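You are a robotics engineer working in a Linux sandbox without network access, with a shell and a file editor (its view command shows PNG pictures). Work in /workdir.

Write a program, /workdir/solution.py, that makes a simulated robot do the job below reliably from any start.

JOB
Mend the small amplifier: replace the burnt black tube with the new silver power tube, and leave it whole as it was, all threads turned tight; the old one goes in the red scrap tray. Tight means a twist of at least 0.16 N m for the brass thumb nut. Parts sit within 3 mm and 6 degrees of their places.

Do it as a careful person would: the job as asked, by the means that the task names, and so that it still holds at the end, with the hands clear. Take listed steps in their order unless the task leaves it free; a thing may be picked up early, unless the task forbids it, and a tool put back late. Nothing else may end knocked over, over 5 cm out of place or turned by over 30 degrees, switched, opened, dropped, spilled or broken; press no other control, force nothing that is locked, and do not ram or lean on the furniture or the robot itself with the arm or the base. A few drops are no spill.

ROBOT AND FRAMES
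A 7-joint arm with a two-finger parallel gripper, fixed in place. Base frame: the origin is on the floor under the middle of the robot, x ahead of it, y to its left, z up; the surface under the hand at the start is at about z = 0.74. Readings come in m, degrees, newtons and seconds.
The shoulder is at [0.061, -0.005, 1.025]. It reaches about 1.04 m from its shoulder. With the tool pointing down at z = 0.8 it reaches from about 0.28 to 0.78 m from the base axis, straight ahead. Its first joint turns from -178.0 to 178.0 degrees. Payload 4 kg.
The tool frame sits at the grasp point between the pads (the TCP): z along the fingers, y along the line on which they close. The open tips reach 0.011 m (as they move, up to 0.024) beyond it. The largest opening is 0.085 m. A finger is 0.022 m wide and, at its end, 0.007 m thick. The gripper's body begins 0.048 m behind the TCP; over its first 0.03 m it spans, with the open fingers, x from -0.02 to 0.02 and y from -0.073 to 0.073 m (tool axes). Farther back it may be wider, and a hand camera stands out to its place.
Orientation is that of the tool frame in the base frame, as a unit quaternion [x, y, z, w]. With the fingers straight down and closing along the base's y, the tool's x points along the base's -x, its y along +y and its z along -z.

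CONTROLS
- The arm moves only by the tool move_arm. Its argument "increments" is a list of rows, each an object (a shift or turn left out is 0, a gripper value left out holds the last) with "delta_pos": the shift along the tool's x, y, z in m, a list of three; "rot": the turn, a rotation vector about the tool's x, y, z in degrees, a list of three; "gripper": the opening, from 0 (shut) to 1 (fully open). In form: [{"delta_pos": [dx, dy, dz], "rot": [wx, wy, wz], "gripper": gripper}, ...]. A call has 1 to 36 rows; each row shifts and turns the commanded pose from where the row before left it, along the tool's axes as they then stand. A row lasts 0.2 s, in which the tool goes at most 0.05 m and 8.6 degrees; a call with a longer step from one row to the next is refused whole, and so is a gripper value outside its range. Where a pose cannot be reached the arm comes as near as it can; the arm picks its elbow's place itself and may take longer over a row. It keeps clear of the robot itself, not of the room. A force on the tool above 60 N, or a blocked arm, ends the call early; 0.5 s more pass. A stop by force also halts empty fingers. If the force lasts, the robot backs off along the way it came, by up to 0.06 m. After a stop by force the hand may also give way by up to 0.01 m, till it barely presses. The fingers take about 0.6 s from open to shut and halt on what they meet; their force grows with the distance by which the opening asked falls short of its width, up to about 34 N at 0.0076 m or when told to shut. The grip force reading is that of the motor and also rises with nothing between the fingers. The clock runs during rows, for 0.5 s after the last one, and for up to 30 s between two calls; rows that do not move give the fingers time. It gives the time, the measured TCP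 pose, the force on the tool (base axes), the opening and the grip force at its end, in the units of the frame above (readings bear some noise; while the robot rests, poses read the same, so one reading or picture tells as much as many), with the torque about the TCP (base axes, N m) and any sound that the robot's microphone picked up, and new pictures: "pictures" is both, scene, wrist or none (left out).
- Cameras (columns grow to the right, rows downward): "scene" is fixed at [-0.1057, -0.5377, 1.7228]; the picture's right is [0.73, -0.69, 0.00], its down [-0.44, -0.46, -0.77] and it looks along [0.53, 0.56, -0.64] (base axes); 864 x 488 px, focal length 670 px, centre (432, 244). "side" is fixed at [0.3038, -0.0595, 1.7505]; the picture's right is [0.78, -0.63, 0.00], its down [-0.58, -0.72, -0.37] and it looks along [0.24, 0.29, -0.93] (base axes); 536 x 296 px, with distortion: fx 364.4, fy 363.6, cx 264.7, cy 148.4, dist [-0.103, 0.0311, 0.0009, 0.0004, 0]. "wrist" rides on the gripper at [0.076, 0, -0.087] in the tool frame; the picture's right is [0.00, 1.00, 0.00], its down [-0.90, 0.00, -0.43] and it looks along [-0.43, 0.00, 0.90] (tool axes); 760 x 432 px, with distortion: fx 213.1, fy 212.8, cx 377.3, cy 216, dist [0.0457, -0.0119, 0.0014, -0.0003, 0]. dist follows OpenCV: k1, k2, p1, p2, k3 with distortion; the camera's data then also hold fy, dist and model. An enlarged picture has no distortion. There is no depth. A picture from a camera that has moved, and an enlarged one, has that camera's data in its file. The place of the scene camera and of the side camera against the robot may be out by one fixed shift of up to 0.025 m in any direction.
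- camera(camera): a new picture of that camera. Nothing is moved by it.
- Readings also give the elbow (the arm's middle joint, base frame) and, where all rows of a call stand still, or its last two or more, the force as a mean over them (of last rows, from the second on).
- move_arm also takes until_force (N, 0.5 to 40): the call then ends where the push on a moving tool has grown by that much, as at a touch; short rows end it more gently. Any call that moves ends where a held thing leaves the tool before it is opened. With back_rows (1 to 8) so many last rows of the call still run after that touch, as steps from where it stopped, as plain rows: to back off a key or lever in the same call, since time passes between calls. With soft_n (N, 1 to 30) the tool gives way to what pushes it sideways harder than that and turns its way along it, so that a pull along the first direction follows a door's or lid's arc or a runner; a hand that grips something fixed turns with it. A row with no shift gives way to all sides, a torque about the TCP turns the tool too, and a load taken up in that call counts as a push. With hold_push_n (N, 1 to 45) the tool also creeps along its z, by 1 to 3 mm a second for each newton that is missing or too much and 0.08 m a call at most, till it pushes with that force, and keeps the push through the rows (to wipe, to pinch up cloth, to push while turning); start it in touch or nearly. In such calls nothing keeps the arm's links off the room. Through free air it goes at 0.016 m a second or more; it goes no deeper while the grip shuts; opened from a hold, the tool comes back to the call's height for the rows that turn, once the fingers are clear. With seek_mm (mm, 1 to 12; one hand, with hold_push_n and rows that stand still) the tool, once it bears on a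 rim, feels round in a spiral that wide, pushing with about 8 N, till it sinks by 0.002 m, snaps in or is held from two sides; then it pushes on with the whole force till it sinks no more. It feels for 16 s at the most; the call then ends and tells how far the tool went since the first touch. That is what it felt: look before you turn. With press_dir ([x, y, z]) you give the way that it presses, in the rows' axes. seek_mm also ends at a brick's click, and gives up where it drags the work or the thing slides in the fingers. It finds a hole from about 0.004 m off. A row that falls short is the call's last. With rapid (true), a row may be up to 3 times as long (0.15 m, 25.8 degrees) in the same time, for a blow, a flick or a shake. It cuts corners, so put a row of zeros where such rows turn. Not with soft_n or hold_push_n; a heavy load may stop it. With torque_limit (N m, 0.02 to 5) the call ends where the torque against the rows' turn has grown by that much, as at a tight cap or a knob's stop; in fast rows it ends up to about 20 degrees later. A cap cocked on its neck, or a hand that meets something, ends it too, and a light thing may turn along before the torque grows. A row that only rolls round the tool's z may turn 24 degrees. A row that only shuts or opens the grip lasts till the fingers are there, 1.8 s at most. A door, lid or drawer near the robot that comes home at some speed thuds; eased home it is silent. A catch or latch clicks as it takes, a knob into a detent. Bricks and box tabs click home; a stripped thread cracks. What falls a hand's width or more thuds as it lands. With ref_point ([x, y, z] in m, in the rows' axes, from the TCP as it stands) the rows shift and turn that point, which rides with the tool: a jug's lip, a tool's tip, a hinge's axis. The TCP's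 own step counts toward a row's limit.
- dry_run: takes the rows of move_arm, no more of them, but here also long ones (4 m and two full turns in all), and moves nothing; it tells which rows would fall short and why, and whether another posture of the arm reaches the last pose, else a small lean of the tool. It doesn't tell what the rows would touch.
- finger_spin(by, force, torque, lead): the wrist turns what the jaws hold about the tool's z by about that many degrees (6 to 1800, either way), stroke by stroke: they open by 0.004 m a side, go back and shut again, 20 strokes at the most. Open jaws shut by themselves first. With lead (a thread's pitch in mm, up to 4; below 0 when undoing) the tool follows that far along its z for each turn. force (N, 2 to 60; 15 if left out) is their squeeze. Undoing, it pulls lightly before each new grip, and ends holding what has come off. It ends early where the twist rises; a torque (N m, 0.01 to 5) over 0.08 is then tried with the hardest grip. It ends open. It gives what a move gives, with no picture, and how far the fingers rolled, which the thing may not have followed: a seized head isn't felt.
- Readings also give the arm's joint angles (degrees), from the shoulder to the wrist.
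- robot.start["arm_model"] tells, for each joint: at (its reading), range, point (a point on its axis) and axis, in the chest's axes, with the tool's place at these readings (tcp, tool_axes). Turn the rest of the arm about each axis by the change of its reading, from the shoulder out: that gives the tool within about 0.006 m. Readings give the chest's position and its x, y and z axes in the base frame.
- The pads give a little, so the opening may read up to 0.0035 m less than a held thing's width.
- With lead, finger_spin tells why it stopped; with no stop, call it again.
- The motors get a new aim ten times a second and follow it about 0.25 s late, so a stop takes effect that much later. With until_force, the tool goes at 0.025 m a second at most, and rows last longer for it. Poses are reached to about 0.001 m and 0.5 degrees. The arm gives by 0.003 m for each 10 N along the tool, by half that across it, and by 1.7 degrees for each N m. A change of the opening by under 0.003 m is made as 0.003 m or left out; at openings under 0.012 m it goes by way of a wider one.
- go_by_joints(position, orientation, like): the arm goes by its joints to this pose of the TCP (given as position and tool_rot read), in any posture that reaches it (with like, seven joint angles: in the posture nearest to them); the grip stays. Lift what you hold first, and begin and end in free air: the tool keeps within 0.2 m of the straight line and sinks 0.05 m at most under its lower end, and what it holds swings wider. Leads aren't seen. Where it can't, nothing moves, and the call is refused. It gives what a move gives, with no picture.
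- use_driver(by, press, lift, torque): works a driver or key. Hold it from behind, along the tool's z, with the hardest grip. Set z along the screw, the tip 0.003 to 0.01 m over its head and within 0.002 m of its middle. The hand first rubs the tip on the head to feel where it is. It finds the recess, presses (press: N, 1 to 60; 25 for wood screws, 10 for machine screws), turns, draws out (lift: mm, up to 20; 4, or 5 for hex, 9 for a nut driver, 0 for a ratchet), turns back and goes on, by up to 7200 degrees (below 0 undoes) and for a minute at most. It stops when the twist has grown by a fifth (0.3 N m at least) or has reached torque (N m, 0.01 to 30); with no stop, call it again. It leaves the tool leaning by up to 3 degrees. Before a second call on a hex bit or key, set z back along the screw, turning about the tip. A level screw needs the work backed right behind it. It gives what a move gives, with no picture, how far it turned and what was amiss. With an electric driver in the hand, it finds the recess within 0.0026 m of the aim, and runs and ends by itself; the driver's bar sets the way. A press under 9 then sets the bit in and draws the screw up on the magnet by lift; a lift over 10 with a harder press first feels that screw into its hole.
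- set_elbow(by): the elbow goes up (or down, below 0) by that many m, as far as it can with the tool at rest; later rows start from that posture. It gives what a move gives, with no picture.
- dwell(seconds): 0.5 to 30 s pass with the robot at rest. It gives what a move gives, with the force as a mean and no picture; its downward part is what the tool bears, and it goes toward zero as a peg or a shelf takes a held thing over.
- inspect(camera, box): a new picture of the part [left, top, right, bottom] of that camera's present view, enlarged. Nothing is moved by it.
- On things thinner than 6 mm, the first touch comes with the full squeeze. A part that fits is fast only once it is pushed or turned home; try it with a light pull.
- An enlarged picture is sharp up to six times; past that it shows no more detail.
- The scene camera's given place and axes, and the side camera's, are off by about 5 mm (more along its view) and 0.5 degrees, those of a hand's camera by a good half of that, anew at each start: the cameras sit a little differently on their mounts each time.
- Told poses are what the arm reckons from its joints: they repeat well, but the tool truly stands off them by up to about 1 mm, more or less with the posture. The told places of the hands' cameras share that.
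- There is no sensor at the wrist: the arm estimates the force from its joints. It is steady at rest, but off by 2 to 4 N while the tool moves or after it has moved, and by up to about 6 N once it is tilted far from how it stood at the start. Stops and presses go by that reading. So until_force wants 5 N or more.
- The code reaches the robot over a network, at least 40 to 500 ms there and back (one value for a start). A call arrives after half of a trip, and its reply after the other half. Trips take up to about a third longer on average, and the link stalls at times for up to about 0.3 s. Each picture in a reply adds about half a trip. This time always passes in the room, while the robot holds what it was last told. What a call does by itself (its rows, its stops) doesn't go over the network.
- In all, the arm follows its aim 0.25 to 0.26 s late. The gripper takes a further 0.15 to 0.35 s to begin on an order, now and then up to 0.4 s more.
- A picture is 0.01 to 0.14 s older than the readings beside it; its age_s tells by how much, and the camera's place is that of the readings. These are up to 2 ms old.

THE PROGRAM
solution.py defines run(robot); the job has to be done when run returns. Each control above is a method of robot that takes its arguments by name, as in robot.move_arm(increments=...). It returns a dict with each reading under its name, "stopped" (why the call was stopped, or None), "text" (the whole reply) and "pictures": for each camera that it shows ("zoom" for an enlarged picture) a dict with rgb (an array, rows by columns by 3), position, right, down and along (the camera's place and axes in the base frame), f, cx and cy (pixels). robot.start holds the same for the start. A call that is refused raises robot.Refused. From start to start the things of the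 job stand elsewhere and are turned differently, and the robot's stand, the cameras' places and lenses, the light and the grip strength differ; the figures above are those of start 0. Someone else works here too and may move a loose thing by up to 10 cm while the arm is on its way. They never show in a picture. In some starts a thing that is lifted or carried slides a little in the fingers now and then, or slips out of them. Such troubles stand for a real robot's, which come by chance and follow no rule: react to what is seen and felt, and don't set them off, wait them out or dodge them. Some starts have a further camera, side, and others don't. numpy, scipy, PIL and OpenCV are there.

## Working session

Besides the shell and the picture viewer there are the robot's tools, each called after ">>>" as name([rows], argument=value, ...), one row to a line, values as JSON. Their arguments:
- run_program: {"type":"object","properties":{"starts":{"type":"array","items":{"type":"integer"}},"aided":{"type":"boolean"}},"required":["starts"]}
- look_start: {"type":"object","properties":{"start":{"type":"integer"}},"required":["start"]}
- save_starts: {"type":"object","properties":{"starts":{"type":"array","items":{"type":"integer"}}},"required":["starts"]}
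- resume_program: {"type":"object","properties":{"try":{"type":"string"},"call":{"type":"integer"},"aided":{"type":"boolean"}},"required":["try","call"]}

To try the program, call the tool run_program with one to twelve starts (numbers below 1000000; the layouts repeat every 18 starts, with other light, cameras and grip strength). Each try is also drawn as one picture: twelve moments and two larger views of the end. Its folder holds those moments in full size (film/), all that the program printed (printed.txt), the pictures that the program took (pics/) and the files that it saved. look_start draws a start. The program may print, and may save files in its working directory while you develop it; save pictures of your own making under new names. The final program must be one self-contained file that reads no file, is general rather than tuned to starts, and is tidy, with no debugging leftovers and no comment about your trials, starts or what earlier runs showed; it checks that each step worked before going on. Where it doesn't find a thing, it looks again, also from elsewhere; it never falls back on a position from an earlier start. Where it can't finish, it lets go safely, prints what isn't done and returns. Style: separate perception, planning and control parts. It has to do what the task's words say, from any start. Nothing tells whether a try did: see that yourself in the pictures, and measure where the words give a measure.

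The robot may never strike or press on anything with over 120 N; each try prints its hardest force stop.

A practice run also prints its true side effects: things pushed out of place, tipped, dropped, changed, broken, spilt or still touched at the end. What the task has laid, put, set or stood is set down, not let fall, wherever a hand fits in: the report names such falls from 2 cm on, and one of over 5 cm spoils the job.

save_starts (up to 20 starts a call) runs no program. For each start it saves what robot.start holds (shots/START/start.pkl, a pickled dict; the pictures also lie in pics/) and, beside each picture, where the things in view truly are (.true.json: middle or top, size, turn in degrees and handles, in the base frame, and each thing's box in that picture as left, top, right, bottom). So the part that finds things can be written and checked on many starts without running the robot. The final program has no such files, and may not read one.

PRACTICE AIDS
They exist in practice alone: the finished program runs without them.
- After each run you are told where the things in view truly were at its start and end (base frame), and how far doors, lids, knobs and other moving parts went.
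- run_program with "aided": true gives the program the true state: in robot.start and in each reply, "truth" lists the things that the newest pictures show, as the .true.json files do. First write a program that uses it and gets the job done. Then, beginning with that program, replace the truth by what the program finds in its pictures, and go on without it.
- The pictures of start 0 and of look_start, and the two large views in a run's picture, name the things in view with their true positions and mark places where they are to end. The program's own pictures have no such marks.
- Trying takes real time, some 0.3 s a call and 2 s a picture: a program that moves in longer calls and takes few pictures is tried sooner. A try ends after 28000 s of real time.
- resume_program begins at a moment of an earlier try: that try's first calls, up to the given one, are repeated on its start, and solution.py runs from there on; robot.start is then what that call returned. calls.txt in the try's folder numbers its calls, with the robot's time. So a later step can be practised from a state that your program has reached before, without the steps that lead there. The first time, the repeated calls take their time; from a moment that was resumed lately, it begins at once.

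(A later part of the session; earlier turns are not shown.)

```bash
cd /workdir; ls; ls exp runs shots/0 shots/0/pics; cat exp/lib.py; cat exp/vis.py; cat mont.py
```

```text
exp
mont.py
pics
runs
shots
solution.py
start0
tmp
exp:
e1.py
e2.py
e3.py
e4.py
e5.py
e6.py
lib.py
vis.py

runs:
002_start3
003_start0
004_start0
005_start0
006_start0
007_start2
007_start4
007_start5
007_start7
008_start3
008_start7

shots/0:
pics
start.pkl

shots/0/pics:
000_scene.json
000_scene.png
000_scene.true.json
000_side.json
000_side.png
000_side.true.json
000_wrist.json
000_wrist.png
000_wrist.true.json
import numpy as np, cv2, json, pickle
from scipy.spatial.transform import Rotation as Rot

def down(yaw):
    """tool pointing down; yaw = heading (deg) in which the hand camera looks (tool -x)"""
    c, s = np.cos(np.radians(yaw)), np.sin(np.radians(yaw))
    return np.array([[-c, -s, 0], [-s, c, 0], [0, 0, -1.0]])

class Arm:
    def __init__(s, robot):
        s.r = robot; s.last = robot.start; s.n = 0
        s.grip = None
        s.sync()
    def sync(s):
        s.p = np.array(s.last['position']); s.R = Rot.from_quat(s.last['tool_rot']).as_matrix()
    def take(s, r, tag=''):
        s.last = r; s.n += 1
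        s.sync()
        extra = [l for l in r['text'].split('\n') if not l.startswith(('clock','position','tool_rot','force:','wrist_torque','gripper_width','grasp_force','joint angles','elbow','chest','joints allow','mean force'))]
        print(f"[{s.n}] {tag} t={r['clock']} p={r['position']} q={r['tool_rot']} F={r['force']} T={r['wrist_torque']} w={r['gripper_width']} gf={r['grasp_force']} j={r['joint angles']} stop={str(r['stopped'])[:60]}", [e[:200] for e in extra if not e.startswith('stopped')])
        return r
    def rows(s, p, R, step=0.04, turn=8.0, grip=None):
        rv = Rot.from_matrix(s.R.T @ R).as_rotvec()
        n = max(1, int(np.ceil(max(np.linalg.norm(p - s.p) / step, np.degrees(np.linalg.norm(rv)) / turn))))
        out = []
        for i in range(n):
            Ri = s.R @ Rot.from_rotvec(rv * i / n).as_matrix()
            row = {'delta_pos': (Ri.T @ (p - s.p) / n).tolist(), 'rot': np.degrees(rv / n).tolist()}
            if grip is not None: row['gripper'] = float(np.clip(grip / 0.085, 0, 1))
            out.append(row)
        return out
    def go(s, p=None, R=None, step=0.04, turn=8.0, grip=None, tag='go', **kw):
        p = s.p if p is None else np.array(p, float); R = s.R if R is None else R
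        rows = s.rows(p, R, step, turn, grip)
        for i in range(0, len(rows), 36):
            r = s.take(s.r.move_arm(increments=rows[i:i + 36], **kw), tag)
            if r['stopped']: break
        print('      err mm', np.round((s.p - p) * 1000, 2), 'deg', np.round(np.degrees(Rot.from_matrix(s.R @ R.T).as_rotvec()), 2))
        return r
    def jaw(s, w):
        return s.take(s.r.move_arm(increments=[{'gripper': float(np.clip(w / 0.085, 0, 1))}]), 'jaw')
    def pic(s, cam='wrist'):
        r = s.r.camera(camera=cam); s.n += 1
        s.cam = r['pictures'][cam]
        if 'truth' in r: s.truth = r['truth']
        print(f'[{s.n}] pic', cam)
        return s.cam
    def zoom(s, box, cam='wrist'):
        r = s.r.inspect(camera=cam, box=[int(round(b)) for b in box]); s.n += 1
        if 'truth' in r: s.truth = r['truth']
        print(f'[{s.n}] zoom', cam)
        return r['pictures']['zoom']
    def zoom_at(s, P, mag=4, cam='wrist'):
        if cam == 'wrist':
            c = s.r.start['pictures'].get('wrist', None) or dict(f=213.1, cx=377.3, cy=216)
            pos = s.p + s.R @ np.array([0.076, 0, -0.087])
            A = s.R @ np.array([[0, 1, 0], [-.902, 0, -.4315], [-.4315, 0, .902]]).T
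            W, H = 760, 432
        else:
            c = s.r.start['pictures'].get(cam) or s.pic(cam)
            pos = c['position']; A = np.array([c['right'], c['down'], c['along']]).T
            H, W = c['rgb'].shape[:2]
        q = A.T @ (np.array(P) - pos)
        u, v = c['cx'] + c['f'] * q[0] / q[2], c['cy'] + c['f'] * q[1] / q[2]
        w, h = W / mag / 2, H / mag / 2
        u = np.clip(u, w, W - w); v = np.clip(v, h, H - h)
        return s.zoom([u - w, v - h, u + w, v + h], cam)

def find(truth, name):
    return [t for t in truth if t['name'] == name]

class Kin:
    def __init__(s, start):
        m = start['arm_model']
        s.q0 = np.radians(m['at']); s.lim = np.radians(m['range']); s.pt = np.array(m['point']); s.ax = np.array(m['axis'])
        s.ax /= np.linalg.norm(s.ax, axis=1)[:, None]
        s.tcp = np.array(m['tcp']); s.R0 = Rot.from_matrix(np.array(m['tool_axes']).T).as_matrix()
        s.cp = np.array(start['chest position']); s.cR = np.array(start['chest axes']).T
    def fk(s, q):
        R = s.cR.copy(); t = s.cp.copy(); P = []; A = []
        for i in range(7):
            P.append(R @ s.pt[i] + t); A.append(R @ s.ax[i])
            Ri = cv2.Rodrigues(s.ax[i] * (q[i] - s.q0[i]))[0]
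            t = t + R @ (s.pt[i] - Ri @ s.pt[i]); R = R @ Ri
        return R @ s.tcp + t, R @ s.R0, np.array(P), np.array(A)
    def ik(s, p, R, q, w3=0.3):
        q = np.array(q, float)
        for it in range(100):
            pp, RR, P, A = s.fk(q)
            e = np.r_[p - pp, 0.3 * cv2.Rodrigues(R @ RR.T)[0].ravel()]
            J = np.vstack([np.cross(A, pp - P).T, 0.3 * A.T])
            Jp = J.T @ np.linalg.inv(J @ J.T + 1e-5 * np.eye(6))
            g = np.zeros(7); g[2] = -w3 * q[2]
            dq = Jp @ e + (np.eye(7) - Jp @ J) @ g
            q += dq * min(1, 0.3 / (np.abs(dq).max() + 1e-9))
            if np.abs(dq).max() < 1e-4: break
        return q, np.linalg.norm(e)

def short(T, *names):
    print('   TRUTH', [(t['name'], t.get('centre'), t.get('size'), t.get('yaw'), t.get('tilt'), t.get('foot_top_z')) for t in T if any(n in t['name'] for n in names)])

def leaning(o, lam, lower=True):
    """tool leaning by lam from vertical toward horizontal dir o; camera on the lower side or the upper"""
    o = np.array([o[0], o[1], 0.0]); o /= np.linalg.norm(o); ez = np.array([0, 0, 1.0]); l = np.radians(lam)
    z = -(np.cos(l) * ez + np.sin(l) * o); x = np.cos(l) * o - np.sin(l) * ez
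    if not lower: x = -x
    return np.array([x, np.cross(z, x), z]).T
import json, cv2, numpy as np
def load(path):
    c = json.load(open(path[:-4] + '.json'))
    for k in ('position','right','down','along','dist'):
        if k in c: c[k] = np.array(c[k], float)
    c['rgb'] = cv2.imread(path)[:, :, ::-1].copy()
    return c
def proj(c, P):
    d = np.asarray(P, float) - c['position']
    z = d @ c['along']; x = d @ c['right'] / z; y = d @ c['down'] / z
    if c.get('dist') is not None:
        k1,k2,p1,p2,k3 = c['dist']; r2 = x*x+y*y; g = 1+r2*(k1+r2*(k2+r2*k3))
        x, y = x*g+2*p1*x*y+p2*(r2+2*x*x), y*g+p1*(r2+2*y*y)+2*p2*x*y
    return np.stack([c['cx']+c['f']*x, c['cy']+c.get('fy',c['f'])*y], -1)
def top(c, cx, cy, z, w, h, res, grid=0.01):
    """x up, y left"""
    xs = cx + h/2 - np.arange(int(h/res))*res; ys = cy + w/2 - np.arange(int(w/res))*res
    P = np.stack(np.broadcast_arrays(xs[:,None], ys[None,:], z), -1)
    uv = proj(c, P).astype(np.float32)
    im = cv2.remap(c['rgb'], uv[...,0], uv[...,1], cv2.INTER_CUBIC)[:, :, ::-1].copy()
    if grid:
        for x in np.arange(np.ceil(xs[-1]/grid), xs[0]/grid)*grid:
            r = int(round((xs[0]-x)/res)); im[r:r+1, ::4] = (0,255,0); cv2.putText(im, f'{x*1000:.0f}', (0, r), 0, 0.35, (0,255,255))
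        for y in np.arange(np.ceil(ys[-1]/grid), ys[0]/grid)*grid:
            q = int(round((ys[0]-y)/res)); im[::4, q:q+1] = (0,255,0); cv2.putText(im, f'{y*1000:.0f}', (q, 10), 0, 0.35, (0,255,255))
    return im
import sys, cv2, numpy as np
def mont(out, files, cols=2, w=864):
    ims=[]
    for f in files:
        im=cv2.imread(f)
        h=int(round(im.shape[0]*w/im.shape[1]))
        im=cv2.resize(im,(w,h),interpolation=cv2.INTER_AREA if w<im.shape[1] else cv2.INTER_CUBIC)
        cv2.putText(im,'/'.join(f.split('/')[-3:])[-45:],(4,14),cv2.FONT_HERSHEY_SIMPLEX,0.45,(0,255,255),1)
        ims.append(im)
    H=max(i.shape[0] for i in ims)
    ims=[np.pad(i,((0,H-i.shape[0]),(0,0),(0,0))) for i in ims]
    while len(ims)%cols: ims.append(np.zeros_like(ims[0]))
    cv2.imwrite(out,np.vstack([np.hstack(ims[j:j+cols]) for j in range(0,len(ims),cols)]))
if __name__=='__main__':
    mont(sys.argv[1],sys.argv[4:],int(sys.argv[2]),int(sys.argv[3]))
```

```bash
cd /workdir; for f in exp/e4.py exp/e5.py exp/e6.py; do echo "=== $f"; cat $f; done
```

```text
=== exp/e4.py
def run(robot):
    a = Arm(robot)
    a.last = robot.dwell(seconds=0.5); a.sync()
    C = np.array([0.583, 0.225, 0.843]); yaw = 0
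    R = down(yaw - 90)
    a.go([C[0], C[1], 0.93], R, grip=0.05)
    a.go([C[0], C[1], 0.8995], R, step=0.02)
    a.jaw(0); KG = (a.p.copy(), a.R.copy())
    a.go([C[0], C[1], 0.96], R, step=0.01)
    PK = np.array([0.66, 0.035, 0.96]); RK = down(-180)
    a.go(PK, RK)
    a.go([PK[0], PK[1], 0.785]); a.go([PK[0], PK[1], 0.76], step=0.002, until_force=5); KP = (a.p.copy(), a.R.copy())
    a.jaw(0.05); a.go(PK)
    B = np.array([0.583, 0.199, 0.847]); o = np.array([0, -1.0, 0])
    R2 = leaning(o, 55)
    G = B - 0.016 * R2[:, 2]
    a.go(G + [0, 0, 0.09], R2, grip=0.045)
    a.go(G, R2, step=0.02)
    a.jaw(0)
    a.go(G + [0, 0, 0.02], R2, step=0.003)
    a.go(G + [0, 0, 0.09], R2)
    tray = np.array([0.443, 0.16, 0.751]); d = np.array([np.cos(np.radians(135)), np.sin(np.radians(135)), 0])
    R3 = leaning(d, 30, False)
    G = tray + d * 0.006 + [0, 0, 0.016] - 0.016 * R3[:, 2]
    a.go(G + [0, 0, 0.15], R3)
    a.go(G + [0, 0, 0.01], R3)
    a.go(G - [0, 0, 0.01], R3, step=0.002, until_force=5)
    a.jaw(0.04)
    a.go(a.p + [0, 0, 0.15])
    # new tube: move it, then take it leaning
    T = np.array([0.457, -0.018, 0.763]); d = np.array([np.cos(np.radians(163.5)), np.sin(np.radians(163.5)), 0])
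    Rv = leaning(d, 0, False)
    a.go(T + [0, 0, 0.12], Rv, grip=0.046); a.pic(); a.zoom_at(T, 3)
    a.go(T + [0, 0, 0.013], Rv, step=0.02); a.jaw(0); z0 = a.p[2]
    a.go(T + [0, 0, 0.08], Rv); a.zoom_at(a.p, 2.5); short(a.truth, 'silver')
    d = np.array([-1.0, 0, 0]); T = np.array([0.60, -0.025, 0.763]); Rv = leaning(d, 0, False)
    a.go(T + [0, 0, 0.08], Rv); a.go([T[0], T[1], z0 + 0.006], Rv); a.go([T[0], T[1], z0 - 0.006], Rv, step=0.002, until_force=5)
    a.jaw(0.046)
    R3 = leaning(d, 35, False)
    a.go(T + [0, 0, 0.07], Rv)
    Gt = T + d * 0.0065 - [0, 0, 0.0005] - 0.016 * R3[:, 2]
    a.go(Gt + [0, 0, 0.05], R3); a.zoom_at(T, 2.5); short(a.truth, 'silver')
    a.go(Gt, R3, step=0.01); a.zoom_at(T, 2); a.jaw(0); a.zoom_at(T, 2); short(a.truth, 'silver')
    a.go(Gt + [0, 0, 0.17], R3); a.zoom_at(a.p, 2)
    G = B - 0.016 * R2[:, 2]
    a.go(G + [0, 0, 0.09], R2); a.zoom_at(a.p - [0, 0, 0.02], 2); short(a.truth, 'silver')
    a.go(G + [0, 0, 0.02], R2, step=0.02); a.zoom_at(B - [0, 0, 0.03], 6, 'scene'); short(a.truth, 'silver')
    a.go(G - [0, 0, 0.01], R2, step=0.001, until_force=6); a.zoom_at(B - [0, 0, 0.03], 6, 'scene'); short(a.truth, 'silver')
    a.go(G - [0, 0, 0.012], R2, step=0.001, until_force=22); a.zoom_at(B - [0, 0, 0.03], 6, 'scene'); short(a.truth, 'silver', 'chassis')
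    a.go(a.p + [0, 0, 0.001], R2)
    a.jaw(0.045); a.go(G + [0, 0, 0.09], R2)
    a.go([C[0], C[1], 0.97], down(-180)); a.zoom_at(C + [0, 0, 0.04], 2); short(a.truth, 'silver')
    # keeper
    a.go(PK, RK, grip=0.05); a.go(KP[0] + [0, 0, 0.001], KP[1], step=0.03); a.jaw(0); a.go(PK, RK)
    a.go(KG[0] + [0, 0, 0.04], KG[1]); a.zoom_at(a.p - [0, 0, 0.02], 1.6); short(a.truth, 'keeper')
    a.go(KG[0] - [0, 0, 0.006], KG[1], step=0.002, until_force=6); short(a.truth, 'keeper')
    a.jaw(0.05); a.go([C[0], C[1], 0.96]); a.zoom_at(C + [0, 0, 0.04], 2); short(a.truth, 'keeper', 'cage')
    # cage
    RC = Rot.from_quat([0.988, 0.153, 0.001, -0.001]).as_matrix(); PC = np.array([0.6226, 0.4143, 0.8395])
    a.go([0.59, 0.39, 0.92], RC, grip=0.07); a.go(PC + [0, 0, 0.05], RC); a.go(PC, RC, step=0.02); a.jaw(0)
    a.go(PC + [0, 0, 0.02], RC); a.go([0.56, 0.42, 0.92], RC); a.go([0.52, 0.40, 1.01], RC)
    R = down(-90)
    a.go([0.5833, 0.2249, 1.005], R); a.pic(); short(a.truth, 'cage')
    a.go([0.5833, 0.2249, 0.88], R, step=0.003, until_force=6); a.pic(); short(a.truth, 'cage')
    a.jaw(0.07); a.go([C[0], C[1], 0.96]); a.pic(); short(a.truth, 'cage', 'nut')
    # nuts
    for i, (P, n) in enumerate([([0.4327, 0.355], [0.583, 0.283]), ([0.4324, 0.4159], [0.583, 0.167])]):
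        a.go([P[0], P[1], 0.96], R, grip=0.04); a.go([P[0], P[1], 0.82], R); a.zoom_at([P[0], P[1], 0.759], 4)
        a.go([P[0], P[1], 0.7735], R, step=0.02); a.jaw(0); a.go([P[0], P[1], 0.94], R)
        az = np.degrees(np.arctan2(n[1], n[0] - 0.06))
        a.go([n[0], n[1], 0.935], down(az - 180 + 110)); a.zoom_at(a.p - [0, 0, 0.02], 4); short(a.truth, 'nut')
        a.go([n[0], n[1], 0.912], step=0.001, until_force=5); a.zoom_at(a.p - [0, 0, 0.02], 4); short(a.truth, 'nut')
        z = a.p[2]
        for k in range(12):
            rows = [{'gripper': 0.0}] + [{'rot': [0, 0, 22.5], 'delta_pos': [0, 0, 0.001 / 16]}] * 10
            r = a.take(robot.move_arm(increments=rows, torque_limit=0.15), 'turn')
            if r['stopped']: print(r['stopped']); break
            a.jaw(0.033)
            a.go([n[0], n[1], z - 0.001 * (k + 1) * 225 / 360], down(az - 180), turn=23.9); a.go([n[0], n[1], z - 0.001 * (k + 1) * 225 / 360], down(az - 180 + 110), turn=23.9)
            if k == 7 and i == 1: break
        a.zoom_at(a.p - [0, 0, 0.02], 4); short(a.truth, 'nut')
        r = a.take(robot.finger_spin(by=720, force=30, torque=0.25, lead=1.0), 'spin'); print(r['text'])
        a.zoom_at(a.p - [0, 0, 0.02], 4); print([t for t in a.truth if 'nut' in t['name']])
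        a.jaw(0.04); a.go(a.p + [0, 0, 0.05]); a.go(None, down(az - 180), turn=20)
=== exp/e5.py
def run(robot):
    import time
    a = Arm(robot); T = robot.start['truth']; K = Kin(robot.start)
    cage = find(T, 'tube cage')[0]; C = np.array(cage['centre']); yaw = cage['yaw'] + 90
    cp, cR = a.p.copy(), a.R.copy()
    def go(p, R=None, extra=0, **kw):
        nonlocal cp, cR
        R = cR if R is None else R; p = np.array(p, float)
        a.p, a.R = cp, cR
        rows = a.rows(p, R, kw.pop('step', 0.04), kw.pop('turn', 8)) + [{}] * extra
        r = robot.move_arm(increments=rows, **kw); a.last = r; a.sync()
        cp, cR = p, R
        print(f"t={r['clock']} cmd={np.round((p - C) * 1000, 1)} err={np.round((a.p - p) * 1000, 2)} deg={np.round(np.degrees(Rot.from_matrix(a.R @ R.T).as_rotvec()), 2)} F={r['force']} T={r['wrist_torque']} j={r['joint angles']}", r['stopped'] or '')
        if r['stopped']: print(r['text'])
    P = np.array([C[0], C[1], 0.96])
    go(P + [0, 0, 0.04], down(yaw - 90))
    go(P); go(P, extra=3); go(P, extra=8)
    for d in ([1, 0, 0], [0, 1, 0]):
        for k in (1, 2, 3, 4, 2, 0):
            go(P + np.array(d) * 0.0003 * k)
    go(P - [0, 0, 0.01], step=0.002); go(P - [0, 0, 0.02], step=0.002, until_force=6)
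    go(P)
    print(robot.dry_run(increments=[{'delta_pos': [0, 0, -0.5]}, {'rot': [0, 0, 200]}])['text'])
    print(robot.dry_run(increments=[{'delta_pos': [0, 0, -0.02]}, {'rot': [0, 0, 50]}]))
    for h in (-180, -270):
        go(P, down(yaw + h), turn=23.9)
    t = time.process_time(); x = np.random.rand(500, 500)
    for i in range(20): x @ x
    print('cpu', time.process_time() - t)
=== exp/e6.py
def run(robot):
    import io, contextlib
    a = Arm(robot); T = robot.start['truth']; K = Kin(robot.start)
    cage = find(T, 'tube cage')[0]; C = np.array(cage['centre']); yaw = cage['yaw'] + 90
    N = [np.array(t['centre']) for t in find(T, 'brass thumb nut')]
    R = down(yaw - 180); p = np.array([C[0], C[1], 1.0])
    az = np.arctan2(C[1], C[0])
    q, e = K.ik(p, R, [az, 0.6, 0, 1.3, 0, 1.2, 0])
    r = robot.go_by_joints(position=p.tolist(), orientation=Rot.from_matrix(R).as_quat().tolist(), like=np.degrees(q).tolist())
    a.take(r, 'joints')
    def nut(i):
        r = robot.camera(camera='wrist')
        t = min(find(r['truth'], 'brass thumb nut'), key=lambda t: np.linalg.norm(np.array(t['centre']) - N[i]))
        return t['centre'][2], t['yaw'], t['tilt']
    def turn(d, n=1, **kw):
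        r = robot.move_arm(increments=[{'rot': [0, 0, d / n]}] * n, **kw); a.last = r; a.sync()
        h = np.degrees(np.arctan2(-a.R[1, 0], -a.R[0, 0])) % 360
        return f"{h:.1f}:{r['wrist_torque'][2]}" + (' STOP' if r['stopped'] else '') + (' ' + r['heard'] if 'heard' in r else '')
    def quiet(f, *x, **k):
        with contextlib.redirect_stdout(io.StringIO()): return f(*x, **k)
    n = N[0]
    quiet(a.go, [n[0], n[1], 0.95], R, grip=0.035); quiet(a.go, [n[0], n[1], 0.935], R)
    print('free', [turn(d) for d in (-3, -3, -3, 3, 3, 3)])
    quiet(a.go, [n[0], n[1], 0.9155], R); quiet(a.jaw, 0)
    print('undo', [turn(-2) for _ in range(8)], nut(0))
    print('undo', [turn(-8) for _ in range(5)], nut(0))
    print('do', [turn(8) for _ in range(4)], nut(0))
    for k in range(5):
        print('do', [turn(3) for _ in range(5)], nut(0), a.last['gripper_width'])
    quiet(a.jaw, 0.035); print('open', a.last['wrist_torque'], nut(0))
    quiet(a.go, [n[0], n[1], 0.95], R)
    n = N[1]
    quiet(a.go, [n[0], n[1], 0.95], R); quiet(a.go, [n[0], n[1], 0.9155], R, step=0.02); quiet(a.jaw, 0)
    print('undo', turn(-90, 6), nut(1))
    print('limit', turn(120, 30, torque_limit=0.25), nut(1))
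    print('undo', turn(-90, 6), nut(1))
    r = robot.finger_spin(by=360, force=30, torque=0.25, lead=1.0); a.take(r, 'spin'); print(r['stopped'], nut(1))
    quiet(a.go, [n[0], n[1], 0.95])
    quiet(a.go, [C[0], C[1], 0.95], grip=0.02); r = quiet(a.go, [C[0], C[1], 0.90], step=0.002, until_force=6); print(r["text"])
    quiet(a.go, [C[0], C[1], 0.95])
```

```bash
cd /workdir; python3 mont.py tmp/a.png 3 640 shots/{0,1,2,3,4,5,6,7,8}/pics/000_scene.png; python3 mont.py tmp/b.png 3 640 shots/{9,10,11,12,13,14,15,16,17}/pics/000_scene.png; python3 mont.py tmp/c.png 4 480 shots/{0,1,2,3,4,5,6,7,8,9,10,11,12,13,14,15,16,17}/pics/000_wrist.png; cat shots/0/pics/000_scene.true.json | head -c 5000; ls shots/*/pics/*side.png
```

```text
{"time_s": 0.0, "things": [{"name": "tube cage", "centre": [0.583, 0.225, 0.843], "size": [0.148, 0.048, 0.092], "yaw": -90.0, "tilt": 0, "foot_top_z": [0.797, 0.889], "box": [387, 214, 455, 293]}, {"name": "silver power tube", "centre": [0.455, -0.023, 0.763], "size": [0.032, 0.032, 0.083], "yaw": 160.0, "tilt": 92, "foot_top_z": [0.745, 0.78], "box": [441, 370, 485, 397]}, {"name": "brass thumb nut", "centre": [0.583, 0.283, 0.895], "size": [0.024, 0.024, 0.012], "yaw": -90.0, "tilt": 0, "foot_top_z": [0.889, 0.901], "box": [395, 214, 407, 224]}, {"name": "brass thumb nut", "centre": [0.583, 0.167, 0.895], "size": [0.024, 0.024, 0.012], "yaw": -90.0, "tilt": 0, "foot_top_z": [0.889, 0.901], "box": [435, 240, 447, 251]}, {"name": "scrap", "top": [0.443, 0.16, 0.751], "size": [0.104, 0.069], "yaw": 135.0}, {"name": "red scrap tray", "centre": [0.443, 0.16, 0.762], "size": [0.11, 0.075, 0.03], "yaw": 135.0, "tilt": 0, "foot_top_z": [0.747, 0.777], "box": [360, 313, 420, 352]}, {"name": "amplifier chassis", "centre": [0.605, 0.225, 0.823], "size":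 [0.23, 0.165, 0.153], "yaw": -90.0, "tilt": 0, "foot_top_z": [0.747, 0.9], "box": [370, 209, 496, 324]}, {"name": "blue job board", "centre": [0.573, 0.215, 0.75], "size": [0.54, 0.34, 0.021], "yaw": -90.0, "tilt": 0, "foot_top_z": [0.74, 0.761], "box": [282, 205, 574, 418]}]}shots/0/pics/000_side.png
shots/1/pics/000_side.png
shots/10/pics/000_side.png
shots/11/pics/000_side.png
shots/12/pics/000_side.png
shots/13/pics/000_side.png
shots/14/pics/000_side.png
shots/15/pics/000_side.png
shots/16/pics/000_side.png
shots/17/pics/000_side.png
shots/2/pics/000_side.png
shots/3/pics/000_side.png
shots/4/pics/000_side.png
shots/5/pics/000_side.png
shots/6/pics/000_side.png
shots/7/pics/000_side.png
shots/8/pics/000_side.png
shots/9/pics/000_side.png
```

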